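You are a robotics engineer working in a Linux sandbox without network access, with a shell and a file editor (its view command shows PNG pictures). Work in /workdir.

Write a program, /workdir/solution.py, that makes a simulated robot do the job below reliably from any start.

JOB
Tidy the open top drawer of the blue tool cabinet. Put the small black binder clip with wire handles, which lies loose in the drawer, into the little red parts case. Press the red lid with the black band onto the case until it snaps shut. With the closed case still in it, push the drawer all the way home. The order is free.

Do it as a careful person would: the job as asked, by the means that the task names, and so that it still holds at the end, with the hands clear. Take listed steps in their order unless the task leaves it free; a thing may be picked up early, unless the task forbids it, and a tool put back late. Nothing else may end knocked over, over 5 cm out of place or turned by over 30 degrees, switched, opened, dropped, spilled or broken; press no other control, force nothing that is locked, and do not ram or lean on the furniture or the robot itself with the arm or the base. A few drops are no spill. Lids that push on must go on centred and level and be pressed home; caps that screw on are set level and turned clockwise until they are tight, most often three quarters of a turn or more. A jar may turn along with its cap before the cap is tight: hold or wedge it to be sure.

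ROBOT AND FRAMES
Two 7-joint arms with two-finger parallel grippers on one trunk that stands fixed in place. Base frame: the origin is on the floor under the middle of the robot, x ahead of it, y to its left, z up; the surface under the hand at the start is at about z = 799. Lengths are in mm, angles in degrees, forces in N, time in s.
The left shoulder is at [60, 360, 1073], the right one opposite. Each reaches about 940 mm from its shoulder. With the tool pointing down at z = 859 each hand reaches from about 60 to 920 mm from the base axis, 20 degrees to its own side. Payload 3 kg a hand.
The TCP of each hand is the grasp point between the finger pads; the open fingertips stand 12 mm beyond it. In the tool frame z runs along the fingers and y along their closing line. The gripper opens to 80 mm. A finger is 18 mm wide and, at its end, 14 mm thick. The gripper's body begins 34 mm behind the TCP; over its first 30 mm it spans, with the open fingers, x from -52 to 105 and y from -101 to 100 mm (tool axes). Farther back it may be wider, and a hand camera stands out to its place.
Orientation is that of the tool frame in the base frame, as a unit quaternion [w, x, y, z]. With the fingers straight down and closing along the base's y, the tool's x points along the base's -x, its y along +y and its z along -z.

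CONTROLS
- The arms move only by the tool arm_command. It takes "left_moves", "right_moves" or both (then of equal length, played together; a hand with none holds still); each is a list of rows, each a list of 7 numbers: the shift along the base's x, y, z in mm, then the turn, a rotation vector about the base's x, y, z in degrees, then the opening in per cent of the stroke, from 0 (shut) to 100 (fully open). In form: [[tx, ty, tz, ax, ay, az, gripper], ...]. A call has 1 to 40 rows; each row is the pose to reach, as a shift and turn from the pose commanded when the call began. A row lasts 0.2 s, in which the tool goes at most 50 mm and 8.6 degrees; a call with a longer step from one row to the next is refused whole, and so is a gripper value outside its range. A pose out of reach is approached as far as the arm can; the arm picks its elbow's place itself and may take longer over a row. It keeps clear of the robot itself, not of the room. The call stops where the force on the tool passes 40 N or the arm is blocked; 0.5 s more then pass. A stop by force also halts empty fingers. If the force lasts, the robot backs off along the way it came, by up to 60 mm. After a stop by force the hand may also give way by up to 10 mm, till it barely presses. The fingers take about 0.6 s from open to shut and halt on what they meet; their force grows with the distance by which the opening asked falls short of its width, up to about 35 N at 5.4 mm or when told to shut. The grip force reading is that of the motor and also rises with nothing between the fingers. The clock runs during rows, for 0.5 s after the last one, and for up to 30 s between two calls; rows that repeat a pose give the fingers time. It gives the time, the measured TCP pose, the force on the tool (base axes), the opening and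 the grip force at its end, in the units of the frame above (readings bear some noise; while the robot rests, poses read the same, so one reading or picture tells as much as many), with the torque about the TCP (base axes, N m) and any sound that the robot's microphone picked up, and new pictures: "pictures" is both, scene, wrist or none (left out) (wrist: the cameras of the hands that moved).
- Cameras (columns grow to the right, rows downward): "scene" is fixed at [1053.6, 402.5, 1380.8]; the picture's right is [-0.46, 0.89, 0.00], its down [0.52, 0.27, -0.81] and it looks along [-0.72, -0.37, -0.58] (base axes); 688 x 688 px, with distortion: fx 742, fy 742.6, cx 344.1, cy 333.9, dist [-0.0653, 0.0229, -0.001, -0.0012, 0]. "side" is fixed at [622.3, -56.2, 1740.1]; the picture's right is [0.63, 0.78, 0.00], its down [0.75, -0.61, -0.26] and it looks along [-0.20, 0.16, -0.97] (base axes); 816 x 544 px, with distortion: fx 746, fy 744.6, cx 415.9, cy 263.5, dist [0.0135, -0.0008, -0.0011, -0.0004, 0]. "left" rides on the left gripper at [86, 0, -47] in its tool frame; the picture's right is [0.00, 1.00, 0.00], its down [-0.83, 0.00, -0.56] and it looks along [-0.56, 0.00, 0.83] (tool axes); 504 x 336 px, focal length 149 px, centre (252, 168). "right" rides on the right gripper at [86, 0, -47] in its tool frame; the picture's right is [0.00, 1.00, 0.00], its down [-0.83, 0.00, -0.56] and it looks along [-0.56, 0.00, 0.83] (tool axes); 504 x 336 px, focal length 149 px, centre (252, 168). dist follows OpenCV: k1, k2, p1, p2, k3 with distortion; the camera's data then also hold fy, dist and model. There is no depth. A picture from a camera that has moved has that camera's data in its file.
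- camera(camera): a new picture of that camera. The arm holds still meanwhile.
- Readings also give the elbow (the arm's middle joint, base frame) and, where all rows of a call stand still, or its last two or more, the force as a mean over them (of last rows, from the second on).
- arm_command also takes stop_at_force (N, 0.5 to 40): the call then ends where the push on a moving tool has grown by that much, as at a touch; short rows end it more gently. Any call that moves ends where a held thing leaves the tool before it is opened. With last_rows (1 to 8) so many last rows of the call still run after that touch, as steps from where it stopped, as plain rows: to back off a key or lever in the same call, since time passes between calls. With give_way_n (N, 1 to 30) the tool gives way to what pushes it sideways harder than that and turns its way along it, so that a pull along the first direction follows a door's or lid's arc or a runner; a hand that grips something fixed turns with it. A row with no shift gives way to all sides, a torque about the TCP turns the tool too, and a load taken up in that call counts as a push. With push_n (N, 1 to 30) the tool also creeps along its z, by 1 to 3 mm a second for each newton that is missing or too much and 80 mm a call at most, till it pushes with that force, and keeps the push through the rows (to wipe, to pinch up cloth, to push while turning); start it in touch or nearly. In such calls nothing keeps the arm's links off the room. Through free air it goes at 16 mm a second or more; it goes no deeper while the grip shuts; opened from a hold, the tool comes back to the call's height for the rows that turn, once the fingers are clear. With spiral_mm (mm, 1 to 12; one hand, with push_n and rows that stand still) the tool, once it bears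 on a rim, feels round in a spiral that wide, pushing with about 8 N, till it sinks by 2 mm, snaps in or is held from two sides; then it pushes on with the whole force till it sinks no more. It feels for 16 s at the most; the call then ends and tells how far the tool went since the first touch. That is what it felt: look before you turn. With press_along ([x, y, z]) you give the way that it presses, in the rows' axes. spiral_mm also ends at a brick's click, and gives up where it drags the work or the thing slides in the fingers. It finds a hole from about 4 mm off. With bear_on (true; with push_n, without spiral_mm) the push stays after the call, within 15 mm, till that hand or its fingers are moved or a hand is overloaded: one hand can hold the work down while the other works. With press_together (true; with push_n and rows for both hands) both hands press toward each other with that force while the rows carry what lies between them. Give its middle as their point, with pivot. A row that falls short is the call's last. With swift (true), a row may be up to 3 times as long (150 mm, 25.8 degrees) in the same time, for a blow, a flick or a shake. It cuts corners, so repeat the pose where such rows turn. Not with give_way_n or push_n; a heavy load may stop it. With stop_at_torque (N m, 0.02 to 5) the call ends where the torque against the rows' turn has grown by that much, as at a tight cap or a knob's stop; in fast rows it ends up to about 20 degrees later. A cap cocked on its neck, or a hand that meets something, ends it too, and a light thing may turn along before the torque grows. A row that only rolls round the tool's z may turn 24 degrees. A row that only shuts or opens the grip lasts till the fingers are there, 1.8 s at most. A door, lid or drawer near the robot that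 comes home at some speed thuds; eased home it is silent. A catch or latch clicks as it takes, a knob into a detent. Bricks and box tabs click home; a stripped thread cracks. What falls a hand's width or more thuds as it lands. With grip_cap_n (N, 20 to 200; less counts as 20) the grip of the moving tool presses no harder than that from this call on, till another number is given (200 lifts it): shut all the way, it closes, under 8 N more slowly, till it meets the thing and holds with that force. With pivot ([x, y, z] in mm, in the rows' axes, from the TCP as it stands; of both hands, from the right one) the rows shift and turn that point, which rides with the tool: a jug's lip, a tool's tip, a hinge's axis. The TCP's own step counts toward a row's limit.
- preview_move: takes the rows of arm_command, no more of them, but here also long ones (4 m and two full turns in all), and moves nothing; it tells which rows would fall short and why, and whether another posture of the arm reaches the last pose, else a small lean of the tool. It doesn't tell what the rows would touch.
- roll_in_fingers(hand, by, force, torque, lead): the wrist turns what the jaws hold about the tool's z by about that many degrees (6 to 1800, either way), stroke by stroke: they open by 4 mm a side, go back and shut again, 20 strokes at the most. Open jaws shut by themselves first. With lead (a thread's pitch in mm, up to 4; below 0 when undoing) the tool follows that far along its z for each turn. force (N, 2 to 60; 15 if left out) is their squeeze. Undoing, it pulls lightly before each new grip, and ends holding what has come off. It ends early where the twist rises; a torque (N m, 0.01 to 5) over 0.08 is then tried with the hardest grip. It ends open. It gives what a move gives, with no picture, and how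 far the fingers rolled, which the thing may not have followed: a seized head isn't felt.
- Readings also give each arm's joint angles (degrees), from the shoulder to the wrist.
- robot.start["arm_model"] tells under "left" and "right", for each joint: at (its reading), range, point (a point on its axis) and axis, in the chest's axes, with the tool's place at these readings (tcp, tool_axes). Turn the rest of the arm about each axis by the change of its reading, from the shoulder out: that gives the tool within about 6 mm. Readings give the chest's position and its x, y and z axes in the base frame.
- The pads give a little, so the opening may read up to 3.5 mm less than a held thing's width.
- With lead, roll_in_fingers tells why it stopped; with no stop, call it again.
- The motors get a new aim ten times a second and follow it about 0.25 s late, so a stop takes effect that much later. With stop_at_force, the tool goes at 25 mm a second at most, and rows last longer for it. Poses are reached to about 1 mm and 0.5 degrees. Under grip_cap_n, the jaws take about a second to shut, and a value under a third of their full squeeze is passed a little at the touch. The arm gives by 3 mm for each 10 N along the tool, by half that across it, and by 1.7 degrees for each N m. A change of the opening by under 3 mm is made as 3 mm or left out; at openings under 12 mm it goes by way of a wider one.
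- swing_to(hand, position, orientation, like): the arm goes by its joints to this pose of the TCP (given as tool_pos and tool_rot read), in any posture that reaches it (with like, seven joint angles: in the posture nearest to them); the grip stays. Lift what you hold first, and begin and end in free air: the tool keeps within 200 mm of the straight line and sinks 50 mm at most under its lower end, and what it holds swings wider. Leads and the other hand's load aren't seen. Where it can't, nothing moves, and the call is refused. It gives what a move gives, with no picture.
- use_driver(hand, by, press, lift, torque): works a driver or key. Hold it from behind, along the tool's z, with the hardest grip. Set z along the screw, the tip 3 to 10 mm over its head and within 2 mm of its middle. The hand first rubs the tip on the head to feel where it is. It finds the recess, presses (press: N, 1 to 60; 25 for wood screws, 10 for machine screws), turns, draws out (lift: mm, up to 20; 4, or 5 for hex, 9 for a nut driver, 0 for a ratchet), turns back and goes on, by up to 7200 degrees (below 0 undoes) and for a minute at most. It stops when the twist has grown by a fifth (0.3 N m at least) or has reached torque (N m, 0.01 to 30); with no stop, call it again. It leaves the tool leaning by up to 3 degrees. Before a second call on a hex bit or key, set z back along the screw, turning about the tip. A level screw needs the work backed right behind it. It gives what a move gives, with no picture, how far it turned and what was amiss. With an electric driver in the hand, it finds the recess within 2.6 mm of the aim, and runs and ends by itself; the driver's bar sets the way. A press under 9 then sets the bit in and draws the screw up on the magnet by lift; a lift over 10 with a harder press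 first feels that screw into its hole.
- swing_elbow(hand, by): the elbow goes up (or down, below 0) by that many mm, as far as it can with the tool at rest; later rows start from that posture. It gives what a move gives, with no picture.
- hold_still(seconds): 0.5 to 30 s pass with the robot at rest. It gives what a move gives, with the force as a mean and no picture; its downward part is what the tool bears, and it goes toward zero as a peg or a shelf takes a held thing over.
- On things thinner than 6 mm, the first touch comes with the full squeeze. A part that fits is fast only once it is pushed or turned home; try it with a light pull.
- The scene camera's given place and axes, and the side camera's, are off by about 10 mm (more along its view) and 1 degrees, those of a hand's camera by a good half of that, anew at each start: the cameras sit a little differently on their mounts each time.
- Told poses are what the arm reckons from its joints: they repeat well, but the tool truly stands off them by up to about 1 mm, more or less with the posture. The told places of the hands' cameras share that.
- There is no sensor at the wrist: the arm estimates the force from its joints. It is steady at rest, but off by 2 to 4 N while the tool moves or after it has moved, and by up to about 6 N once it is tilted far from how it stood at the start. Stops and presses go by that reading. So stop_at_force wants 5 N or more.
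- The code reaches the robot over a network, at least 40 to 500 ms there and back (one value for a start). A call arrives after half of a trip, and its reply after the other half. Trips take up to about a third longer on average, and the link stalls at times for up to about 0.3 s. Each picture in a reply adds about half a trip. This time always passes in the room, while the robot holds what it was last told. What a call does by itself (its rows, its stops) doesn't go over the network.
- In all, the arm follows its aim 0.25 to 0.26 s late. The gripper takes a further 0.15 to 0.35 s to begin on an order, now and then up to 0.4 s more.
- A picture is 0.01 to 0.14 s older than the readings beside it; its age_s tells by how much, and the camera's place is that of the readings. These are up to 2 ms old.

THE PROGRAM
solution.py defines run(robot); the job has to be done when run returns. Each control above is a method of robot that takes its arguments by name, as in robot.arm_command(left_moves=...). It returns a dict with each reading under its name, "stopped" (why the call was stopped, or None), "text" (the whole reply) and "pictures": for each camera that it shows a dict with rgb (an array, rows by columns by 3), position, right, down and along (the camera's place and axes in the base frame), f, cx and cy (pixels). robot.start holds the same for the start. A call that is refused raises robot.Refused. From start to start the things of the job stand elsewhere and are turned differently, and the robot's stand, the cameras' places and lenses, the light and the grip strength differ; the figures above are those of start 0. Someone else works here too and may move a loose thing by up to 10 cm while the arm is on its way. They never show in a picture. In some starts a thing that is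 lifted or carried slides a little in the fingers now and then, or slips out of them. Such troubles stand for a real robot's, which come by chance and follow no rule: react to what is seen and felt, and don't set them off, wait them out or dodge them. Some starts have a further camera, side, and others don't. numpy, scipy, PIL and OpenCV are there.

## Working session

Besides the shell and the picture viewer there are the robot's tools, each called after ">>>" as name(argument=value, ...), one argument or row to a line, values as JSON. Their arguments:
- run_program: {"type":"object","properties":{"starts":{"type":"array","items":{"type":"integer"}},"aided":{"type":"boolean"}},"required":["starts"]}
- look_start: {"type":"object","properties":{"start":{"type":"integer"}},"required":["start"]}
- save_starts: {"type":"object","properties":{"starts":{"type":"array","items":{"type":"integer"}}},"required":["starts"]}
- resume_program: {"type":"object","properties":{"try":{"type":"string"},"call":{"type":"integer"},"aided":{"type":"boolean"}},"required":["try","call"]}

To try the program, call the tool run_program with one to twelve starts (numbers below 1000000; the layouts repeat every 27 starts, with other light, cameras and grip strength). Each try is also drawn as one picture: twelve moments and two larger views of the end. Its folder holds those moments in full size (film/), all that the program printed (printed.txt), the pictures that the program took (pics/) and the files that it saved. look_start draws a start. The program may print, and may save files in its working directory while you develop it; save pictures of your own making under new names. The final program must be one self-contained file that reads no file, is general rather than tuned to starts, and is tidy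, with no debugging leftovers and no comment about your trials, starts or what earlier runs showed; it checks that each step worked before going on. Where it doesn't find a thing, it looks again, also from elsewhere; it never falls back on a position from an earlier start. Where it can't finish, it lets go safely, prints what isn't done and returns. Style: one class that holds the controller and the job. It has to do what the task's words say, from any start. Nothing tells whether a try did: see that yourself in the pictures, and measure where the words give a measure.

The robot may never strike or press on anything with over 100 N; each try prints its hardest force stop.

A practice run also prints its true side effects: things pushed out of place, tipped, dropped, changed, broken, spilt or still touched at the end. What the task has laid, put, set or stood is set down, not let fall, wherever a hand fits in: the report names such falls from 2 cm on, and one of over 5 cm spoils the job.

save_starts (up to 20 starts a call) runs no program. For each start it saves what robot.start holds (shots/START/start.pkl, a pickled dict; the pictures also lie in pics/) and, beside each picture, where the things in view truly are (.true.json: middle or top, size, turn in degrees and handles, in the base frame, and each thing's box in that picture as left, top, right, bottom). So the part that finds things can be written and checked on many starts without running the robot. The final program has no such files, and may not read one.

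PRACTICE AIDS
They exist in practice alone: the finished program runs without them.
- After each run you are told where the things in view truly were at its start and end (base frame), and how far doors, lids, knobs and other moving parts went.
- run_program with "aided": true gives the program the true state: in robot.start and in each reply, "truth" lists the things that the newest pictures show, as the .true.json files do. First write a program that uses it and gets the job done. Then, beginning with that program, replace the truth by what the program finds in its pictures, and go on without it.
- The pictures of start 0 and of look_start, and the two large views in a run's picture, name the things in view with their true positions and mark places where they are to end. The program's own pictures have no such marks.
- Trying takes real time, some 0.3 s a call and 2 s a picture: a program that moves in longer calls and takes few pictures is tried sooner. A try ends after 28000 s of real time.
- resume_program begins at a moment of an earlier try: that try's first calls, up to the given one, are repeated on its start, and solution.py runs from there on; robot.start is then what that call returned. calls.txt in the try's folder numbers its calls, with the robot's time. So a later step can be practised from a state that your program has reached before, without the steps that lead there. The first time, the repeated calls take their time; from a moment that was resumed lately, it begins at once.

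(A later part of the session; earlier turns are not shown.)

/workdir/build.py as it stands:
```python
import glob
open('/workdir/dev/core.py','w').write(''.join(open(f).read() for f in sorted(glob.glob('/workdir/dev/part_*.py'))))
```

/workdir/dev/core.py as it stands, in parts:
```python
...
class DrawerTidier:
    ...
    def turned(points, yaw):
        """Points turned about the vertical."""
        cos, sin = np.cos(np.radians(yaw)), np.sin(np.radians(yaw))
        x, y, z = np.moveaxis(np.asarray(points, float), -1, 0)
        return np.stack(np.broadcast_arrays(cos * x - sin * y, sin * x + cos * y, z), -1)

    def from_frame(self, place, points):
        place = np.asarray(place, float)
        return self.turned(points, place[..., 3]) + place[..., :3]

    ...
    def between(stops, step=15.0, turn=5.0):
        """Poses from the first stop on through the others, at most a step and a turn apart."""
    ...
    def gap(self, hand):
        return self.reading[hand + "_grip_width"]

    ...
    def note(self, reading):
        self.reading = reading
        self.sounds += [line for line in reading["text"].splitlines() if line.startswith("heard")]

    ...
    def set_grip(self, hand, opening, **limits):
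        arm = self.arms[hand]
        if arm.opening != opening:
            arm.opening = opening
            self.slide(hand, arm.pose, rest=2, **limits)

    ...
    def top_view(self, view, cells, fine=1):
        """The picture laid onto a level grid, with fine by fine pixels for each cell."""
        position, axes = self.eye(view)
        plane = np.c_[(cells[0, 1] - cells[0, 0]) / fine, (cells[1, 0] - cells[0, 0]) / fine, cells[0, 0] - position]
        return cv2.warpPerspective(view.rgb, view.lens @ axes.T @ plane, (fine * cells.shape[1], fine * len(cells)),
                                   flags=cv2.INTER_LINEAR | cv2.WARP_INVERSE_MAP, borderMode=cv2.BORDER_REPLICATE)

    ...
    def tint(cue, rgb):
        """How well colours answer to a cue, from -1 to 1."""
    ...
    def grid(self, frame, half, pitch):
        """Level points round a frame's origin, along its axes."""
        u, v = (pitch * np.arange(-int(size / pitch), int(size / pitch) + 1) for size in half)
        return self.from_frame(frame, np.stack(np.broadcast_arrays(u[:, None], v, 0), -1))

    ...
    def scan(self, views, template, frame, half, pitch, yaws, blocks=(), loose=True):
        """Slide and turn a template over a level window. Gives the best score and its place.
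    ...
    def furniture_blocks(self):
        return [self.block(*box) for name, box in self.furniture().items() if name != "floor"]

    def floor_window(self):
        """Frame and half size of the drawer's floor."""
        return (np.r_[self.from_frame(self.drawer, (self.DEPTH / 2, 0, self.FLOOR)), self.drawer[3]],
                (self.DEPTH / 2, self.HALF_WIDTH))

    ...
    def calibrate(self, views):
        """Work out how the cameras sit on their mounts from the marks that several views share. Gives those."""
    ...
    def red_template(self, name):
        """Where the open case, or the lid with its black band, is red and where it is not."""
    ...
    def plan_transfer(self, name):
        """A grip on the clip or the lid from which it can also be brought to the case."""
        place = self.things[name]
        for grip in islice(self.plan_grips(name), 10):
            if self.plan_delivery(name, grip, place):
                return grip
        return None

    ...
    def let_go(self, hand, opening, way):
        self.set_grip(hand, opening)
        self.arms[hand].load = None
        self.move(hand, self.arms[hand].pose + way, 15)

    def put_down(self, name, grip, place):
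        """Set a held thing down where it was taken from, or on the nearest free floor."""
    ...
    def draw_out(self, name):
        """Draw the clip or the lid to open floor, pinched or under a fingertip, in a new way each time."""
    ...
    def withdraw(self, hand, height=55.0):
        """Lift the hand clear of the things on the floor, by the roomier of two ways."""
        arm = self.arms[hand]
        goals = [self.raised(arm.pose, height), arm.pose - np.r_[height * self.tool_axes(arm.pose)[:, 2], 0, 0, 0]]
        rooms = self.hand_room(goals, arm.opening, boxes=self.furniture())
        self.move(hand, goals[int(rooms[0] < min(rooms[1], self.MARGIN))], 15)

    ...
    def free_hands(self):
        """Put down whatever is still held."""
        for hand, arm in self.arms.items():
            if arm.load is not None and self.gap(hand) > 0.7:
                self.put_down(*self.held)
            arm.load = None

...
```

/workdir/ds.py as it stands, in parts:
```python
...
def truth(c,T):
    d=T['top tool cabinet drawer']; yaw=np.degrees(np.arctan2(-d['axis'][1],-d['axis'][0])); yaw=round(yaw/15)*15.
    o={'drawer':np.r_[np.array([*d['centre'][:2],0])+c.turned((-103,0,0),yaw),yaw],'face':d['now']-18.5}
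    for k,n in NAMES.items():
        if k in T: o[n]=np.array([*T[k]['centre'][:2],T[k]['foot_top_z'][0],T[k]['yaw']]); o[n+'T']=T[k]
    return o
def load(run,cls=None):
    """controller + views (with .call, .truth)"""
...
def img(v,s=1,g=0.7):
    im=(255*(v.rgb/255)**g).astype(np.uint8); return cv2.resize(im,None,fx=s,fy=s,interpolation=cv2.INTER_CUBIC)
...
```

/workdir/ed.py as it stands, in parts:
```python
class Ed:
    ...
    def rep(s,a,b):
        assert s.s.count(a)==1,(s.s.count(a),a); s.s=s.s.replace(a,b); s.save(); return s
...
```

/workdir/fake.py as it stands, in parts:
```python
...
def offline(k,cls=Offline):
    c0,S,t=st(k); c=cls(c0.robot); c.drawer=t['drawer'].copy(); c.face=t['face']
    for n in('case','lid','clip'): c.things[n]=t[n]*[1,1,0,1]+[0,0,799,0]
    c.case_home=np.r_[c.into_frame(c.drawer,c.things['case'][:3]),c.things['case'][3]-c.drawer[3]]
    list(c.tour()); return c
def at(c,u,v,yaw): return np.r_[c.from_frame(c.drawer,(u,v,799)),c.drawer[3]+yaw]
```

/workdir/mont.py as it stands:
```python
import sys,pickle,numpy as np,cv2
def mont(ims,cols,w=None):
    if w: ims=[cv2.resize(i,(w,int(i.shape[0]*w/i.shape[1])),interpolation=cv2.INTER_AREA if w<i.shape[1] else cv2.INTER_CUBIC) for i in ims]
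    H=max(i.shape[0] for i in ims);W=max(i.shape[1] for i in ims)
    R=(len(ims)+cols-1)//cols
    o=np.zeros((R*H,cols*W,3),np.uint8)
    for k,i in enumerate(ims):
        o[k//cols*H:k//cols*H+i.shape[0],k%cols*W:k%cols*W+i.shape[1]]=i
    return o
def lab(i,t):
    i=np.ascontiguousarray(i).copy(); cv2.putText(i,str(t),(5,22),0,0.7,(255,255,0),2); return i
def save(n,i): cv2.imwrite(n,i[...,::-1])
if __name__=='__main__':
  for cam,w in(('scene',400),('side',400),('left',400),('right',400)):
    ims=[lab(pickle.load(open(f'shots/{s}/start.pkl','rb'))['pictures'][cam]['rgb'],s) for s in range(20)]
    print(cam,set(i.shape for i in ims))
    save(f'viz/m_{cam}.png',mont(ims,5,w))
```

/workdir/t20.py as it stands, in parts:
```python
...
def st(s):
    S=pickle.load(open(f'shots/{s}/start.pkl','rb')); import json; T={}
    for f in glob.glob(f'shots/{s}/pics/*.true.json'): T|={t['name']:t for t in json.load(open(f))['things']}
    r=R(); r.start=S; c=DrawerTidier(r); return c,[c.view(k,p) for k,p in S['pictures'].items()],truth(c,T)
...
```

```bash
cd /workdir && sed -n 300,600p dev/part_3_job.py; cat dev/aided.py; cat fake.py; cat show.sh; cat ed.py; cat t7.py
```

```text
            inside &= np.linalg.norm((places - away_from)[:, :2], axis=1) > now + 60
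        places = places[inside][np.argsort(cost[inside])]
        places = places[self.room_for("case", places) > 24]
        grips = [grip for hand in self.HANDS for grip in islice(self.plan_grips("lid", (hand,)), 2)]
        tried = []
        for place in places:
            if len(tried) < 25 and all(abs(place - other).max() > 18 for other in tried):
                hands = self.hands_with_room(place)
                tried += [place] if hands else []
                with self.supposing("case", place):
                    fits = any(self.plan_delivery("lid", grip, self.things["lid"]) for grip in grips if grip.hand in hands)
                if fits:
                    yield place

    def hands_with_room(self, case):
        """The hands that would have ample room and reach over the case at this place."""
        top = self.from_frame(case, (0, 0, self.RIM + 3))
        poses = np.array([self.tip_pose(top, case[3] + flip, pitch) for flip in (0, 180) for pitch in (0, 10, 20, -10)])
        roomy = poses[self.hand_room(poses, 66, boxes=self.furniture()) > 12]
        return [hand for hand in self.HANDS if any(self.aimed(hand, pose)[1] < 20 for pose in roomy)]

    def carry_case(self, places, costs):
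        """Set the case down at the cheapest of the places that a hand can bring it to. Tells whether there was one."""
        start = self.things["case"]
        places = [np.r_[place[:3], start[3] + self.wrap(place[3] - start[3], 180)] for place in places]
        plans = [(grip, self.plan_set_down("case", grip, start, places, costs))
                 for grip in islice(self.plan_grips("case"), 6 if places else 0)]
        grips = sorted(((grip.cost / 2 + plan.cost, grip) for grip, plan in plans if plan), key=lambda entry: entry[0])
        if grips:
            grip = grips[0][1]
            plan = self.plan_set_down("case", grip, self.pick_up("case", grip, 22), places, costs)
            if plan is None:
                raise RuntimeError("there is no way to set the case down")
            self.set_down(plan)
        return bool(grips)

    def shift_case(self, away_from=None):
        """Set the case down where the lid can be put on; if it cannot be gripped, hook it out first."""
        places = list(islice(self.roomy_places(away_from), 5))
        if not self.carry_case(places, 15 * np.arange(len(places))):
            self.hook_case()

    def hook_case(self):
        """Draw the case toward open floor with the shut fingertips inside it."""
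        case = self.things["case"]
        for shift in self.free_shifts("case")[:16:2]:
            way = np.r_[shift * (min(np.linalg.norm(shift), 50) + 18) / np.linalg.norm(shift), 0, 0, 0]
            options = [SimpleNamespace(pose=self.tip_pose(self.from_frame(case, (x, 0, 26)), self.drawer[3] + yaw, pitch),
                                       opening=0, onward=[way], cost=abs(x) + self.lean_cost(pitch))
                       for x, yaw, pitch in product((0, -20, 20), range(0, 360, 15), (0, 15, 30, -15))]
            plan = self.best(options, touch=("case",), rise=45, tries=12)
            if plan is not None:
                self.stroke("case", plan)
                return
        raise RuntimeError("there is no way to move the case to a place with more room")

    def home_of_case(self):
        return np.r_[self.from_frame(self.drawer, self.case_home[:3]), self.drawer[3] + self.case_home[3]]

    def return_case(self):
        """Bring the shut case back to where it stood at first: carried if a hand has room there, else pushed."""
        case, home = self.things["case"], self.home_of_case()
        home[:3] -= self.turned((self.JOLT, 0, 0), self.drawer[3])
        gap, twist = home[:3] - case[:3], self.wrap(home[3] - case[3], 180)
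        off = np.linalg.norm(gap)
        self.done["case"] = bool(off < 33 and abs(twist) < 22)
        if self.done["case"]:
            return
        places = home + np.array(list(product(range(-96, 97, 8), range(-96, 97, 8), [0], (0, -14, 14))))
        places = places[self.room_for("case", places) > 4]
        gaps = np.linalg.norm((places - home)[:, :2], axis=1)
        costs = gaps + abs(places[:, 3] - home[3]) / 2
        nearer = gaps < (off - 12 if abs(twist) < 22 else 96)
        if not (self.carry_case(places[gaps < 28], costs[gaps < 28]) or self.push_case(gap, twist)
                or self.carry_case(places[nearer], costs[nearer])):
            self.done["case"] = bool(off < 44 and abs(twist) < 28)
            if not self.done["case"]:
                raise RuntimeError("the case cannot be brought back to its place")

    def push_case(self, gap, twist):
        """Push the shut case over a gap, square on one of its sides. Tells whether a hand had room for that."""
        case = self.things["case"]
        corners = np.array(list(product((-45, 45), (-25, 25), [0])))
        options = []
        for quarter, share in product(range(4), (1.0, 0.75, 0.5)):
            heading = case[3] + np.clip(twist, -25, 25) + 90 * quarter
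            ahead, aside, _ = self.turned(gap, -heading)
            ahead = max(share * ahead - 4, 10)
            shift = self.turned((ahead, np.clip(aside, -0.25 * ahead, 0.25 * ahead), 0), heading)
            gain = np.linalg.norm(gap) - np.linalg.norm(gap - shift)
            if self.room_for("case", [case + np.r_[shift, twist]])[0] < 4 or gain < (7 if abs(twist) < 22 else -7):
                continue
            behind = self.turned(corners, case[3] - heading)[:, 0].min() - 28
            way = np.r_[shift + self.turned((16, 0, 0), heading), 0, 0, 0]
            pushers = [(0, 0, 14)] + [(0, offset, 36) for offset in (0, -14, 14)] * (quarter % 2)
            pushers += [(skew, 0, 0) for skew in (-20, 20, -40, 40, -60, 60, -90, 90)]
            for (skew, offset, opening), (flip, pitch) in product(pushers, ((0, -15), (0, -24), (180, 15), (180, 28), (180, 40))):
                pose = self.tip_pose(case[:3] + self.turned((behind, offset, 4), heading), heading + skew + flip, pitch)
                cost = abs(pitch) / 3 + abs(skew) + abs(offset) - opening / 3 - 3 * gain
                options.append(SimpleNamespace(pose=pose, opening=opening, onward=[way], cost=cost))
        plan = self.best(options, touch=("case", "floor"), rise=62, tries=60)
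        if plan is not None:
            self.stroke("case", plan)
        return plan is not None

    @contextmanager
    def supposing(self, name, place):
        """Plan for a while as if a thing stood at another place, or were away."""
        things = self.things
        self.things = {key: value for key, value in (things | {name: place}).items() if value is not None}
        try:
            yield
        finally:
            self.things = things

    # ------------------------------------------------------------------ the job

    def prepare_case(self):
        """See to it that the lid can be taken and brought to the case. Gives that grip, if it can."""
        grip = self.plan_transfer("lid")
        if grip is None:
            if next(self.plan_grips("lid"), None) is None:
                self.draw_out("lid")
            else:
                self.shift_case()
        return grip

    def stow_clip(self):
        if self.prepare_case() is None:
            return
        grip = self.plan_transfer("clip") if self.stance == "lying" else None
        if grip is None:
            self.draw_out("clip") if self.stance == "lying" else self.lay_down()
            return
        self.lifted = True
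        plan, _ = self.bring_to_case("clip", grip, self.pick_up("clip", grip, 55))
        self.move(grip.hand, plan.hover, 15)
        self.slide(grip.hand, plan.pose, stop_at_force=6)
        if self.measured(grip.hand)[2] - plan.pose[2] > 5:
            self.move(grip.hand, plan.hover, 15)
            raise RuntimeError("the clip does not go into the case")
        self.let_go(grip.hand, plan.opening, (plan.hover - plan.pose) * 1.5)

    def fit_lid(self):
        grip = self.prepare_case()
        if grip is None:
            return
        hand = grip.hand
        place = self.pick_up("lid", grip, 55 if self.things["lid"][2] == self.FLOOR else 28)
        for nudge in ((0, 0), (0, 0), (2, 0), (-2, 0), (0, 2), (0, -2)):
            plan, view = self.bring_to_case("lid", grip, place)
            seat = self.seat_pose(view, hand, grip, place) + np.r_[self.turned((*nudge, 0), plan.pose[3]), 0, 0, 0]
            if self.press_on(hand, seat):
                self.let_go(hand, plan.opening, (plan.hover - plan.pose) * 1.5)
                self.check_lid()
                return
            self.move(hand, plan.hover, 10)
        raise RuntimeError("the lid does not snap on")

    def check_lid(self):
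        """After the snap: see that the lid sits on the case, which from then on counts as one thing with it."""
        self.find("lid", self.close_views(self.things["case"][:3] + (0, 0, self.RIM), 1, 8))
        if self.things["lid"][2] > self.FLOOR:
            self.things["case"] = self.things.pop("lid") - (0, 0, self.RIM, 0)
            self.size["case"] = np.add(self.SIZE["lid"], (0, 0, self.RIM))
            self.done["lid"] = True

    def press_on(self, hand, seat):
        """Lower the lid onto its seat and press harder step by step. Tells whether it snapped."""
        arm = self.arms[hand]
        near = self.raised(seat, 5)
        self.move(hand, self.raised(seat, 22), 15)
        self.sounds.clear()
        if self.slide(hand, near, 3, stop_at_force=6):
            self.slide(hand, arm.pose + near - self.measured(hand))
            self.slide(hand, self.raised(arm.pose, -14), 2, stop_at_force=5)
        touch = self.measured(hand)
        if touch[2] > near[2]:
            self.move(hand, self.raised(seat, 28), 10)
            self.stance, self.done["clip"] = "jammed", False
            raise RuntimeError("something sticks out of the case")
        for _ in range(10):
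            drift = np.r_[(self.measured(hand) - touch)[:2], 0, 0, 0, 0]
            if not self.slide(hand, self.raised(arm.pose - drift, -3), 1.5, rest=2) or self.heard("snap"):
                break
        self.slide(hand, self.raised(self.measured(hand), 0.5), 5)
        return self.heard("snap")

    def shut_drawer(self):
        """Push the drawer home by its handle, the hand leaning back from the oven."""
        front = self.DRAWER["handle"][0][0]
        travel = self.face - self.DRAWER["panel"][0][0]
        cabinet = {name: box for name, box in self.furniture().items() if name in self.CABINET}
        options = [SimpleNamespace(pose=np.r_[self.from_frame(self.drawer, (front - 32, v, 921)),
                                              self.drawer[3] + yaw, pitch, 0],
                                   opening=0, cost=abs(v) / 10 + abs(pitch + 22) + abs(self.wrap(yaw, 180)))
                   for v in (0, -80, 80, -160, 160) for yaw, sign in ((0, -1), (-180, 1))
                   for pitch in (sign * 22, sign * 15, sign * 32)]
        stroke = np.r_[self.turned((1, 0, 0), self.drawer[3]), 0, 0, 0]
        for plan in self.plans(options, rise=50):
            path = self.between([plan.pose, plan.pose + stroke * (travel + 22)])
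            track = self.follow(plan.hand, self.joints(plan.hand),
                                np.vstack([self.between([self.arms[plan.hand].pose, *plan.stops, plan.pose]), path]))
            if (track is not None and self.hand_room(path, 0, boxes=cabinet).min() > self.MARGIN
                    and self.arm_room(plan.hand, track[-len(path):], cabinet).min() > self.ARM_MARGIN):
                break
        else:
            raise RuntimeError("no hand can push the drawer home")
        hand = plan.hand
        self.approach(plan)
        self.move(hand, plan.pose, 15)
        self.done["case"] = False
        self.check_red_things(self.look_around())
        self.done["case"] = True
        lead = (self.finger_balls(0, 1)[:, :3] @ self.tool_axes(plan.pose).T @ stroke[:3]).max() + 2
        home = plan.pose + stroke * (travel + 32 - lead)
        self.sounds.clear()
        self.slide(hand, plan.pose + stroke * 40, 5)
        self.slide(hand, home - stroke * 45, 12)
        self.slide(hand, home - stroke * 8, 4)
        self.slide(hand, home + stroke * 5, 2, stop_at_force=10)
        short = (home - self.measured(hand)) @ stroke
        self.move(hand, self.arms[hand].pose - stroke * 60, 15)
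        self.drawer[:3] += stroke[:3] * (travel - max(short, 0))
        self.face -= travel - max(short, 0)
        self.things.clear()
        self.done["drawer"] = bool(short < 4)

    def free_hands(self):
        """Put down whatever is still held."""
        for hand, arm in self.arms.items():
            if arm.load is not None and self.gap(hand) > 0.7:
                self.put_down(*self.held)
            arm.load = None

    def take_stock(self):
        """Find again whatever has been handled, or has moved."""
        if "case" not in self.things and not self.done["case"]:
            self.find("case")
        if "lid" not in self.things and not self.done["lid"]:
            self.find("lid")
        if "clip" not in self.things and not self.done["clip"]:
            if self.stance == "jammed":
                self.tuck_in()
            if not (self.lifted and self.look_into_case()):
                self.find("clip")

    def step(self):
        """Do the next thing that the job needs."""
        if self.case_home is None:
            self.survey()
        self.free_hands()
        self.take_stock()
        if not self.done["clip"]:
            if "clip" in self.things:
                self.stow_clip()
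        elif not self.done["lid"]:
            self.fit_lid()
        elif not self.done["case"]:
            self.return_case()
        else:
            self.shut_drawer()

    def run(self):
        for _ in range(30):
            try:
                self.step()
            except (RuntimeError, self.robot.Refused) as setback:
                print("Setback:", setback)
            if self.done["drawer"]:
                break
        print(self.done)


def run(robot):
    DrawerTidier(robot).run()
import sys,pickle,time,traceback
from core import *
np.set_printoptions(precision=1,suppress=True,linewidth=160,legacy='1.25')
NAMES={'binder clip':'clip','red fuse case':'case','fuse case lid':'lid'}
class Rec:
    """records all replies"""
    def __init__(s,robot):
        s.r=robot; s.start=robot.start; s.Refused=robot.Refused; s.T={}; s.log=[]; s.rec('start',{},robot.start)
    def rec(s,n,k,r):
        for t in r.get('truth') or []: s.T[t['name']]=t
        s.log.append((n,k,r,dict(s.T)))
        for l in r['text'].split('\n'):
            if 'leant' in l or l.startswith('heard'): print('   [%d] !!'%(len(s.log)-1),l)
        if r.get('stopped') and 'as was asked' not in r['stopped']: print('   [%d] !!'%(len(s.log)-1),r['stopped'][:130])
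        return r
    def __getattr__(s,n): return lambda **k: s.rec(n,k,getattr(s.r,n)(**k))
class Logged(DrawerTidier):
    """the real controller; truth (if any) is only printed"""
    def where(s,p): return np.r_[s.into_frame(s.drawer,p[:3]),s.wrap(p[3]-s.drawer[3]),p[4:]]
    def say(s,*a): print('[%d t=%.0f]'%(len(s.robot.log)-1,s.reading['time']),*a)
    def err(s,name,p):
        t=s.robot.T.get([k for k,v in NAMES.items() if v==name][0])
        if t is None or p is None: return ''
        return 'err %s z%d tilt %d'%(np.r_[p[:2]-t['centre'][:2],s.wrap(p[3]-t['yaw'],360 if name=='clip' else 180)].round().astype(int),t['foot_top_z'][0],t['tilt'])
    def survey(s):
        super().survey(); s.say('surveyed',s.drawer,round(s.face),len(s.marks),'home',s.case_home)
    def find_drawer(s,v):
        super().find_drawer(v); s.say('drawer',s.drawer,round(s.face))
    def look(s,cam):
        f=s.face; v=super().look(cam)
        if f!=s.face: s.say('DRAWER SLID',round(f-s.face,1))
        return v
    def sight(s,name,views):
        s.last=None; r=super().sight(name,views); s.say('found' if r else 'NOT FOUND',name,s.where(s.things[name])[[0,1,3]] if r else '',s.stance if name=='clip' else '',s.last,s.err(name,s.things.get(name))); return r
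    def examine_clip(s,views,frame,half,loose=True):
        R=[(*s.locate_clip(views,frame,half,st,loose=loose),st) for st in s.STANCES]; s.last=' '.join('%.2f'%r[0] for r in R)
        return max(R,key=lambda r:r[0])
    def locate_red(s,*a):
        r=super().locate_red(*a); s.last='%.2f'%r[0]; return r
    def locate_clip(s,*a,**k):
        r=super().locate_clip(*a,**k); s.sc=getattr(s,'sc',[])[-1:]+['%.2f'%r[0]]; s.last=s.sc; return r
    def doubt(s,name):
        s.say('DOUBT',name,s.last,s.err(name,s.things[name])); return super().doubt(name)
    def confirm(s,name,view):
        p=super().confirm(name,view); s.say('  conf',name,s.last,s.err(name,p)); return p
    def look_into_case(s):
        s.last=None; r=super().look_into_case(); s.say('in case',r,s.stance,s.last,s.robot.T.get('binder clip',{}).get('foot_top_z','')); return r
    def pick_up(s,name,grip,*a):
        s.say('pick',name,grip.hand,s.where(grip.pose),'w',grip.width); return super().pick_up(name,grip,*a)
    def close_in(s,name,plan):
        if hasattr(plan,'onward'): s.say({True:'pinch',False:'drag',None:'stroke'}[getattr(plan,'pinch',None)],name,s.where(s.things[name])[[0,1,3]],plan.hand,s.where(plan.pose),'open',plan.opening,'by',s.turned(plan.onward[0][:3],-s.drawer[3]))
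        return super().close_in(name,plan)
    def seat_pose(s,view,hand,grip,place):
        p=super().seat_pose(view,hand,grip,place); q=s.carried(grip.pose,place,s.things['case']+(0,0,40,0)); s.say('  seat',s.where(p),'vs blind',s.turned((p-q)[:3],-p[3])); return p
    def press_on(s,hand,seat):
        r=super().press_on(hand,seat); s.say('  pressed',r,(s.measured(hand)-seat)[:3]); return r
    def set_down(s,plan):
        s.say('set down',s.where(plan.pose)); return super().set_down(plan)
    def tuck_in(s):
        s.say('TUCK IN'); return super().tuck_in()
    def shut_drawer(s):
        s.say('shut'); return super().shut_drawer()
def go(robot,cls=Logged):
    import contextlib
    rec=Rec(robot); t0=time.process_time()
    with open('log.txt','w',buffering=1) as f, contextlib.redirect_stdout(f):
        try: cls(rec).run()
        except Exception: traceback.print_exc(file=sys.stdout)
    T=open('log.txt').read()
    print(T.strip().split('\n')[-1][:150],'| setbacks',T.count('Setback'),'leant',T.count('leant'),'cpu %.0f s'%(time.process_time()-t0))
    pickle.dump(rec.log,open('log.pkl','wb'))
"""kinematic stand-in for offline planning tests"""
from t20 import *
class Offline(DrawerTidier):
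    def slide(s,hand,goal,step=40.,rest=0,**k):
        arm=s.arms[hand]; j=s.joints(hand); P=s.between([arm.pose,goal],8,3); tr=s.follow(hand,j,np.vstack([P,[goal]*3]))
        if tr is None: raise RuntimeError('IK')
        r=dict(s.reading); r[hand+'_joint angles']=tr[-1]; r[hand+'_tool_pos']=goal[:3]; x,y,z,w=Rotation.from_matrix(s.tool_axes(goal)).as_quat(); r[hand+'_tool_rot']=[w,x,y,z]; r[hand+'_grip_width']=arm.opening; r['stopped']=None
        s.reading=r; arm.pose=np.array(goal); arm.parked=False; return True
    def look(s,cam):
        p=s.measured(cam); return SimpleNamespace(position=p[:3]+s.tool_axes(p)@s.HAND_CAMERA)
def offline(k,cls=Offline):
    c0,S,t=st(k); c=cls(c0.robot); c.drawer=t['drawer'].copy(); c.face=t['face']
    for n in('case','lid','clip'): c.things[n]=t[n]*[1,1,0,1]+[0,0,799,0]
    c.case_home=np.r_[c.into_frame(c.drawer,c.things['case'][:3]),c.things['case'][3]-c.drawer[3]]
    list(c.tour()); return c
def at(c,u,v,yaw): return np.r_[c.from_frame(c.drawer,(u,v,799)),c.drawer[3]+yaw]
#!/bin/bash
# show.sh RUN [lines] [extra filter]
for d in runs/$1_start*; do echo "== $d"; grep -v "heard\| conf \|\] shut\|\] drawer\|pressed True\| seat \|^{${3:+\\|$3}" $d/log.txt | sed 's/  */ /g; s/ 799\.//; s/ t=[0-9]*//; s/z799 tilt 0//' | cut -c1-140 | head -${2:-30}; done
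class Ed:
    def __init__(s,part): 
        import glob; s.p=glob.glob(f'/workdir/dev/*{part}*.py')[0]; s.s=open(s.p).read()
    def rep(s,a,b):
        assert s.s.count(a)==1,(s.s.count(a),a); s.s=s.s.replace(a,b); s.save(); return s
    def between(s,a,b,new):
        i=s.s.index(a); j=s.s.index(b,i); s.s=s.s[:i]+new+s.s[j:]; s.save(); return s
    def save(s): open(s.p,'w').write(s.s)
import pickle,sys,numpy as np
sys.path.insert(0,'dev')
np.set_printoptions(precision=1,suppress=True,linewidth=200)
run,a,b=sys.argv[1],int(sys.argv[2]),int(sys.argv[3]); h=sys.argv[4] if len(sys.argv)>4 else 'left'
name=sys.argv[5] if len(sys.argv)>5 else 'binder clip'
L=pickle.load(open(f'runs/{run}/log.pkl','rb'))
for i in range(a,min(b+1,len(L))):
    n,k,r,T=L[i]; t=T.get(name,{})
    if n=='camera': print(i,'camera',k,t.get('centre'),t.get('yaw'),t.get('tilt')); continue
    kk={x:(y if not x.endswith('moves') else (len(y),np.round(y[-1],1).tolist())) for x,y in k.items()}
    print(i,n,kk,'\n    ->',np.array(r[h+'_tool_pos']),'F',np.array(r[h+'_contact_force']),'w',r[h+'_grip_width'],(r.get('stopped') or '')[:50],'|',t.get('centre'),t.get('yaw'),t.get('tilt'),t.get('foot_top_z'))
```

```bash
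cd /workdir && ls runs | tail -12 && ./show.sh 016 60 | sed -n 1,90p; cat t20.py | head -40; cat ds.py
```

```text
014_start43
014_start45
014_start5
014_start7
015_start0
015_start1
016_start15
016_start27
016_start31
016_start38
016_start40
016_start7
== runs/016_start15
[25] found lid [ 131. -149.3 90. ] 0.83 err [0 1 0] 
[27] found case [ 61.4 -35. 133. ] 1.01 err [0 0 0] 
[38] found clip [227.1 248.4 -54. ] lying 0.28 0.27 0.18 err [-49 82 0] 
[38] surveyed [422.9 142.3 0. -45.1] 312 12 home [ 61.7 -35.1 133. ]
[38] pick case left [ 92.3 -65.7 839.9 43. 15. 0. ] w 3
[45] set down [128.5 -53.8 839.9 43. 15. 0. ]
[54] found case [ 97.3 -23. 133.1] 1.02 err [-1 0 0] 
[54] pinch clip [227.1 248.4 -54. ] left [213.3 238.6 814.4 66. -15. 0. ] open 60.0 by [-35. -60.6 0. ]
[56] DOUBT clip (0.05, 0.22) err [-49 82 0] 
Setback: the clip is no longer where it was
[67] found clip [315. 227. 38.] standing 0.22 0.31 0.22 err [-2 5 92] 
[67] stroke case [ 97.3 -23. 133.1] left [ 97.3 -23. 837. -150. 0. 0. ] open 0 by [54.5 19.8 0. ]
[81] found case [134.5 -0.5 124. ] 0.99 err [-1 0 0] 
[81] stroke case [134.5 -0.5 124. ] left [134.5 -0.5 837. -60. 0. 0. ] open 0 by [58. 0. 0.]
[94] found case [176.4 11.4 121.9] 0.97 err [1 0 0] 
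[94] pick case left [176.4 11.4 833. -58.1 0. 0. ] w 50
[101] set down [ 97.7 -23.1 833. -47. 0. 0. ]
[110] found case [ 98. -23.3 132.9] 0.99 err [ 0 -1 0] 
[110] stroke case [ 98. -23.3 132.9] left [ 98. -23.3 837. -150. 0. 0. ] open 0 by [54.5 19.8 0. ]
[123] found case [134.4 -0.7 125.2] 1.01 err [0 0 0] 
[123] stroke case [134.4 -0.7 125.2] left [ 134.4 -0.7 837. -120. 0. 0. ] open 0 by [58. 0. 0.]
[136] found case [169.9 6.1 134.5] 0.95 err [ 0 -1 -1] 
[136] pick case left [169.9 6.1 833. -45.5 0. 0. ] w 50
 [143] !! stopped in row 2 (left hand): the held thing left the tool; the commanded pose is now the measured one
Setback: the left hand was stopped: stopped in row 2 (left hand): the held thing left the tool; the commanded pose is now the measured one
[143] set down [169.5 6.3 833. -45.7 0. 0. ]
[152] NOT FOUND case 0.38 
[156] NOT FOUND case 0.34 
[161] NOT FOUND case 0.34 
[165] NOT FOUND case 0.26 
[170] NOT FOUND case 0.26 
[172] NOT FOUND case 0.00 
[177] NOT FOUND case 0.00 
[179] NOT FOUND case 0.00 
[181] NOT FOUND case 0.00 
[183] NOT FOUND case 0.00 
[185] NOT FOUND case 0.00 
Setback: the case is nowhere to be seen
[188] NOT FOUND case 0.00 
[194] NOT FOUND case 0.00 
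[196] NOT FOUND case 0.00 
[198] NOT FOUND case 0.00 
[200] NOT FOUND case 0.00 
[202] NOT FOUND case 0.00 
Setback: no clear way to park the left hand
[207] NOT FOUND case 0.25 
[211] NOT FOUND case 0.28 
[216] NOT FOUND case 0.34 
[220] NOT FOUND case 0.26 
[225] NOT FOUND case 0.34 
[229] NOT FOUND case 0.34 
[235] NOT FOUND case 0.00 
[237] NOT FOUND case 0.00 
[239] NOT FOUND case 0.00 
[241] NOT FOUND case 0.00 
[243] NOT FOUND case 0.00 
Setback: the case is nowhere to be seen
[246] NOT FOUND case 0.00 
[252] NOT FOUND case 0.00 
[254] NOT FOUND case 0.00 
== runs/016_start27
[24] found lid [ 131.9 -150.8 90. ] 0.81 err [ 0 -2 0] 
[30] found case [237.5 155.2 54.6] 0.99 err [0 0 1] 
[37] found clip [ 33.6 62.5 -120. ] lying 0.37 0.25 0.09 err [1 0 1] 
[37] surveyed [458.5 177.3 0. -45. ] 313 12 home [238. 155.5 54.7]
[37] pick case left [212.3 119.7 838. -35.4 0. 0. ] w 3
[44] set down [195.1 124.9 838. -45.3 0. 0. ]
[53] found case [225.3 155.3 44.9] 0.99 err [0 0 0] 
[53] pinch clip [ 33.6 62.5 -120. ] left [ 50.9 63.6 815.2 -180. -25. 0. ] open 60.0 by [ 94. -34.2 0. ]
[78] found clip [122.5 29. -90. ] lying 0.58 0.25 0.14 err [ 1 -1 -1] 
[78] pick clip left [106.6 29. 816.4 -0. 20. 0. ] w 32
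[101] in case True lying 0.52 0.33 0.25 [803.0, 820.0]
[101] pick lid left [ 131.9 -151.9 815.4 -90. 10. 0. ] w 52
[124] found lid [225.5 155.5 45.1] 1.00 err [1 0 0] z839 tilt 0
== runs/016_start31
[27] found lid [ 130.8 -149.9 90. ] 0.83 err [-2 1 0] 
[29] found case [ 236.8 -124.3 170.3] 1.00 err [-2 0 0] 
[38] found clip [ 68.8 115.1 22. ] lying 0.43 0.26 0.15 err [0 0 1] 
[38] surveyed [298. 50.9 0. -0.2] 313 12 home [ 238. -124.4 170.2]
[38] pinch clip [ 68.8 115.1 22. ] left [ 71.6 114.6 812.5 -168. 0. 0. ] open 80.0 by [ 65. -112.6 0. ]
[61] found clip [132.6 3.3 22. ] lying 0.44 0.17 0.16 err [0 0 1] 
[61] pick clip right [139.4 -13.4 814. 112. 0. 0. ] w 32
[80] in case True lying 0.43 0.27 0.31 [803.0, 820.0]
[80] pick lid right [ 130.8 -151. 815.4 90. -10. 0. ] w 52
[105] found lid [ 237.6 -123.5 170.9] 0.88 err [-2 0 0] z839 tilt 0
== runs/016_start38
[27] found lid [ 131. -148.7 90. ] 0.83 err [2 0 0] 
[34] found case [159.8 59.6 176.8] 1.00 err [-1 0 0] 
[40] found clip [192.5 197.8 174. ] lying 0.47 0.22 0.15 err [0 0 1] 
from ds import *
def st(s):
    S=pickle.load(open(f'shots/{s}/start.pkl','rb')); import json; T={}
    for f in glob.glob(f'shots/{s}/pics/*.true.json'): T|={t['name']:t for t in json.load(open(f))['things']}
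    r=R(); r.start=S; c=DrawerTidier(r); return c,[c.view(k,p) for k,p in S['pictures'].items()],truth(c,T)
def all_starts():
    for s in range(20): yield (s,*st(s))
    for run in RUNS:
        if int(run.split('t')[-1])>26:
            c,V=load(run); yield run,c,[v for v in V if v.call==0],V[0].truth
if __name__=='__main__':
  for run,c,S,t in all_starts():
    t0=time.time(); o=[]
    for vs in (S,[v for v in S if v.camera!='side']):
        s,p=c.spot_drawer(vs); o+=[round(float(s),2),np.r_[c.into_frame(t['drawer'],p[:3])[:2],p[3]-t['drawer'][3]]]
    print(run,*o,round(time.time()-t0,1))
"""dataset helpers"""
import sys,pickle,glob,time; sys.path.insert(0,'/workdir/dev')
from aided import *
from mont import *
RUNS=['010_start0','011_start1','013_start2','010_start3','014_start31','013_start5','014_start33','013_start7','013_start8','013_start9','011_start10','014_start38','014_start39','014_start40','014_start41','011_start15','014_start43','013_start17','014_start45','011_start19']
class R: pass
def truth(c,T):
    d=T['top tool cabinet drawer']; yaw=np.degrees(np.arctan2(-d['axis'][1],-d['axis'][0])); yaw=round(yaw/15)*15.
    o={'drawer':np.r_[np.array([*d['centre'][:2],0])+c.turned((-103,0,0),yaw),yaw],'face':d['now']-18.5}
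    for k,n in NAMES.items():
        if k in T: o[n]=np.array([*T[k]['centre'][:2],T[k]['foot_top_z'][0],T[k]['yaw']]); o[n+'T']=T[k]
    return o
def load(run,cls=None):
    """controller + views (with .call, .truth)"""
    L=pickle.load(open(f'/workdir/runs/{run}/log.pkl','rb')); r=R(); r.start=L[0][2]; c=(cls or DrawerTidier)(r); V=[]
    for i,(n,k,x,T) in enumerate(L):
        if 'left_tool_pos' in x: c.reading=x
        for cn,p in (x.get('pictures') or {}).items():
            v=c.view(cn,p); v.call=i; v.truth=truth(c,T) if T else None; v.reading=c.reading; V.append(v)
    c.reading=L[0][2]; c.L=L
    return c,V
def survey_views(run,V):
    import re
    n=[int(m) for m in re.findall(r'\[(\d+) t=\d+\] views',open((glob.glob(f'/workdir/runs/{run}/log.txt')+[f'/workdir/runs/{run}/printed.txt'])[0]).read())][-1]
    return [v for v in V if v.call<=n]
EDG=[(a,b) for a in range(8) for b in range(a+1,8) if bin(a^b).count('1')==1]
def draw_box(c,v,im,blk,col,s=1,blocks=None):
    o,A,lo,hi=blk; P=np.array(list(product(*zip(lo,hi))))@A.T+o
    for a,b in EDG:
        q=np.linspace(P[a],P[b],max(int(np.linalg.norm(P[a]-P[b])/4),3)); ok=c.visible(v,q,blocks or []); px=(c.project(v,q)+.5)*s-.5
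        for p in px[ok]: cv2.circle(im,tuple((p*16).round().astype(int)),8,col,-1,cv2.LINE_AA,4)
def img(v,s=1,g=0.7):
    im=(255*(v.rgb/255)**g).astype(np.uint8); return cv2.resize(im,None,fx=s,fy=s,interpolation=cv2.INTER_CUBIC)
def crop(c,v,P,half=40,out=300,g=0.55):
    u=c.project(v,np.asarray(P,float)); s=out/(2*half/c.pixel_size(v,np.asarray(P,float))); M=np.array([[s,0,out/2-s*u[0]],[0,s,out/2-s*u[1]]])
    im=cv2.warpAffine(v.rgb,M,(out,out),flags=cv2.INTER_CUBIC).clip(0,255)
    return (255*(im/255.)**g).astype(np.uint8),(lambda Q:c.project(v,Q)@M[:,:2].T+M[:,2])
def draw_clip(c,im,f,place,stance,col=(0,255,0)):
    for pts,d,_ in c.clip_lines(stance):
        for p in f(c.from_frame(place,pts)): cv2.circle(im,tuple((p*16).round().astype(int)),20,col,-1,cv2.LINE_AA,4)
```

```bash
cd /workdir
python3 - <<'EOF'
from ed import Ed
e=Ed('3_job')
e.rep('''    def let_go(self, hand, opening, way):
        self.set_grip(hand, opening)
''','''    def let_go(self, hand, opening, way):
        self.set_grip(hand, opening)
        if self.gap(hand) < opening - 8:
            self.set_grip(hand, max(self.gap(hand) - 4, 0))
''')
e.between('    def free_hands(self):','    def take_stock','''    def free_hands(self):
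        """Put down whatever is still held, and lift the hands clear of the loose things."""
        for hand, arm in self.arms.items():
            if arm.load is not None:
                self.note(self.robot.hold_still(seconds=1))
                if self.gap(hand) > 0.7:
                    self.put_down(*self.held)
                arm.load = None
            if arm.pose[2] < self.FLOOR + 60:
                self.withdraw(hand, self.FLOOR + 70 - arm.pose[2])

''')
EOF
python3 build.py; cat > t40.py <<'EOF'
from fake import *
import sys
class M(Offline):
    def close_in(s,name,plan): raise StopIteration({True:'p',False:'d',None:'s'}[getattr(plan,'pinch',None)])
    def shift_case(s,away_from=None): raise StopIteration('.')
k=int(sys.argv[1]); t0=time.time(); c=offline(k,M); print(k,c.drawer,c.face,time.time()-t0)
c.things['case']=at(c,130,-30,90)
if len(sys.argv)>2:
    sh=np.r_[c.turned((-40,0,0),c.drawer[3]),0]; c.drawer=c.drawer+sh; c.face+=40; c.things={n:p+sh for n,p in c.things.items()}
for u in (360,330,300,270,30):
    row=[]
    for v in (268,220,100,-100):
        s=''
        for yaw in (0,90,180,270):
            c.things['clip']=at(c,u,v,yaw+15); c.draws=0
            try:
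                if c.plan_transfer('clip'): s+='G'
                else: c.draw_out('clip')
            except StopIteration as e: s+=str(e)
        row.append(s)
    print(u,*row,round(time.time()-t0))
EOF
(python3 t40.py 15 > o1.txt 2>&1 & python3 t40.py 15 w > o2.txt 2>&1; wait); cat o1.txt o2.txt
```

```text
15 [423.2 142.8   0.  -45. ] 311.5 2.3601276874542236
360 .... .... .... .... 141
330 .... .... .... .... 284
300 .... dddd pppG .p.G 368
270 ..d. pp.p pGpG pGpG 455
30 .... dddd dGdp dGdd 518
15 [423.2 142.8   0.  -45. ] 311.5 2.247218370437622
360 .... .d.d .p.. .p.. 125
330 .... dddd pppG .p.G 195
300 dddd pppp pppG pppG 252
270 dppp pppp GGGG GGGG 278
30 .... dddd dGdp dGdd 336
```

```bash
cd /workdir && python3 - <<'EOF'
from t20 import *
for k in range(20):
    c,S,t=st(k); d=t['drawer']
    P=c.from_frame(d,[(-52,v,0) for v in range(-291,292,10)]+[(-17,v,0) for v in (-316,316)])
    Q=P+c.turned((-42,0,0),d[3])
    i=np.linalg.norm(Q[:,:2],axis=1).argmin()
    print(k,d.round(),round(np.linalg.norm(P[:,:2],axis=1).min()),Q[i,:2].round(),[v.camera for v in S][2:])
c,S,t=st(15)
ims=[img(v) for v in S if v.camera in('scene','side')]
H=max(i.shape[0] for i in ims)
cv2.imwrite('viz/a.png',np.hstack([np.pad(i,((0,H-i.shape[0]),(0,0),(0,0))) for i in ims])[...,::-1])
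EOF
```

```text
0 [458. 178.   0. -45.] 216 [186.  39.] ['left', 'side']
1 [458. 108.   0. -45.] 224 [186. -31.] ['left', 'side']
2 [ 348. -100.    0.    0.] 296 [254.  -1.] ['left', 'side']
3 [398.  50.   0.   0.] 346 [304.  -1.] ['left', 'side']
4 [298.  50.   0.   0.] 246 [204.  -1.] ['left', 'side']
5 [398.  50.   0.   0.] 346 [304.  -1.] ['left', 'side']
6 [458. -37.   0.  45.] 253 [187. 101.] ['left', 'side']
7 [ 529. -108.    0.   45.] 294 [258.  30.] ['left', 'side']
8 [ 448. -100.    0.    0.] 396 [354.  -1.] ['left', 'side']
9 [458. 178.   0. -45.] 216 [186.  39.] ['left', 'side']
10 [298. -50.   0.   0.] 246 [204.  -1.] ['left', 'side']
11 [529. 108.   0. -45.] 293 [257. -31.] ['left', 'side']
12 [493. 143.   0. -45.] 252 [221.   4.] ['left', 'side']
13 [448.   0.   0.   0.] 396 [354.  -1.] ['left', 'side']
14 [529. 108.   0. -45.] 293 [257. -31.] ['left', 'side']
15 [423. 143.   0. -45.] 183 [151.   4.] ['left', 'side']
16 [529. 108.   0. -45.] 293 [257. -31.] ['left', 'side']
17 [529. 108.   0. -45.] 293 [257. -31.] ['left', 'side']
18 [298. -50.   0.   0.] 246 [204.  -1.] ['left', 'side']
19 [493.  72.   0. -45.] 269 [221. -67.] ['left', 'side']
```

View /workdir/viz/a.png

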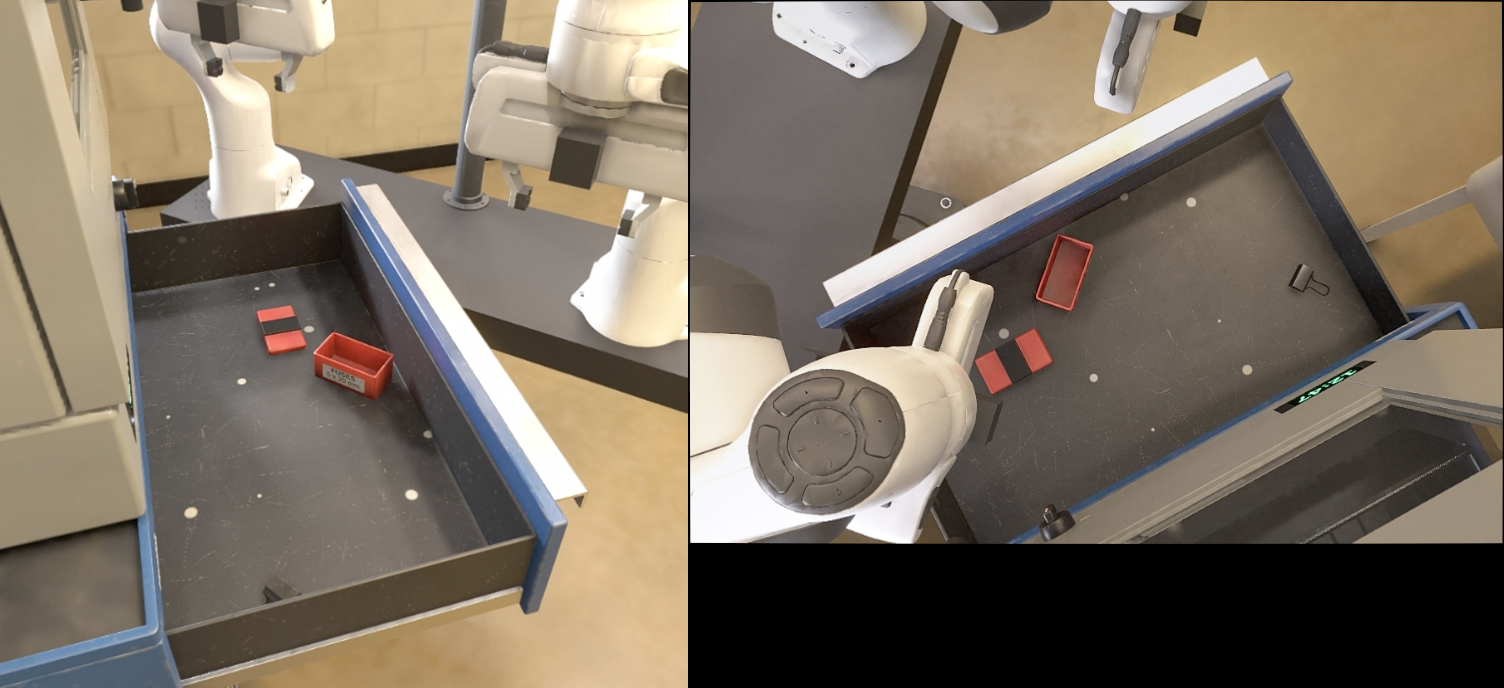

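```bash
cd /workdir && grep -n "lid\|press" runs/016_start7/log.txt | tail -8; cat > t41.py <<'EOF'
from ds import *
c,V=load('016_start7')
import re
T=V[0].truth; c.drawer=T['drawer']; c.face=T['face']
c.marks=c.calibrate([v for v in V if v.call<=25])
vs=[v for v in V if 180<=v.call<=192]
ims=[]
for v in vs:
    c.reading=v.reading
    fr,half=c.floor_window()
    s,p=c.scan([v],c.red_template('lid'),fr+(0,0,40,0),half,4,range(0,180,8),c.furniture_blocks())
    print(v.call,v.camera,round(s,2),p,v.truth['lid'])
    im=img(v); cells=c.grid(np.r_[v.truth['lid'][:2],851,v.truth['lid'][3]],(70,50),0.42); tv=c.top_view(v,cells); t=c.tint('red',tv)
    ims.append(np.hstack([im,cv2.resize(tv.astype(np.uint8),(240,336)),cv2.resize(np.uint8(127+127*t),(240,336))[...,None].repeat(3,2)]))
cv2.imwrite('viz/a.png',np.vstack(ims[:3])[...,::-1])
EOF
python3 t41.py
```

```text
35:[159 t=388] pick lid right [ 131.1 -149.6  814.   -90.1    0.     0. ] w 52
36:[164 t=406]   conf lid 0.82 err [1 1 0] z799 tilt 0
37:[166 t=408]   conf lid 0.82 err [1 2 0] z799 tilt 0
41:[179 t=432]   pressed True [-0.3  0.8  0.1]
42:[183 t=437] NOT FOUND lid   0.00 
43:[187 t=453] NOT FOUND lid   0.00 
44:[192 t=467] found lid [184.2 180.6  60. ]  0.95 err [0 0 0] z839 tilt 0
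52:{'clip': True, 'lid': True, 'case': True, 'drawer': True}
183 right 0.58 [530.9 154.2 839.  101. ] [532. 151. 839. 105.]
187 left 0.45 [530.9 148.5 839.  109. ] [532. 151. 839. 105.]
190 left 0.86 [533.8 151.3 839.  101. ] [532. 151. 839. 105.]
192 left 0.73 [533.8 151.3 839.  101. ] [532. 151. 839. 105.]
```

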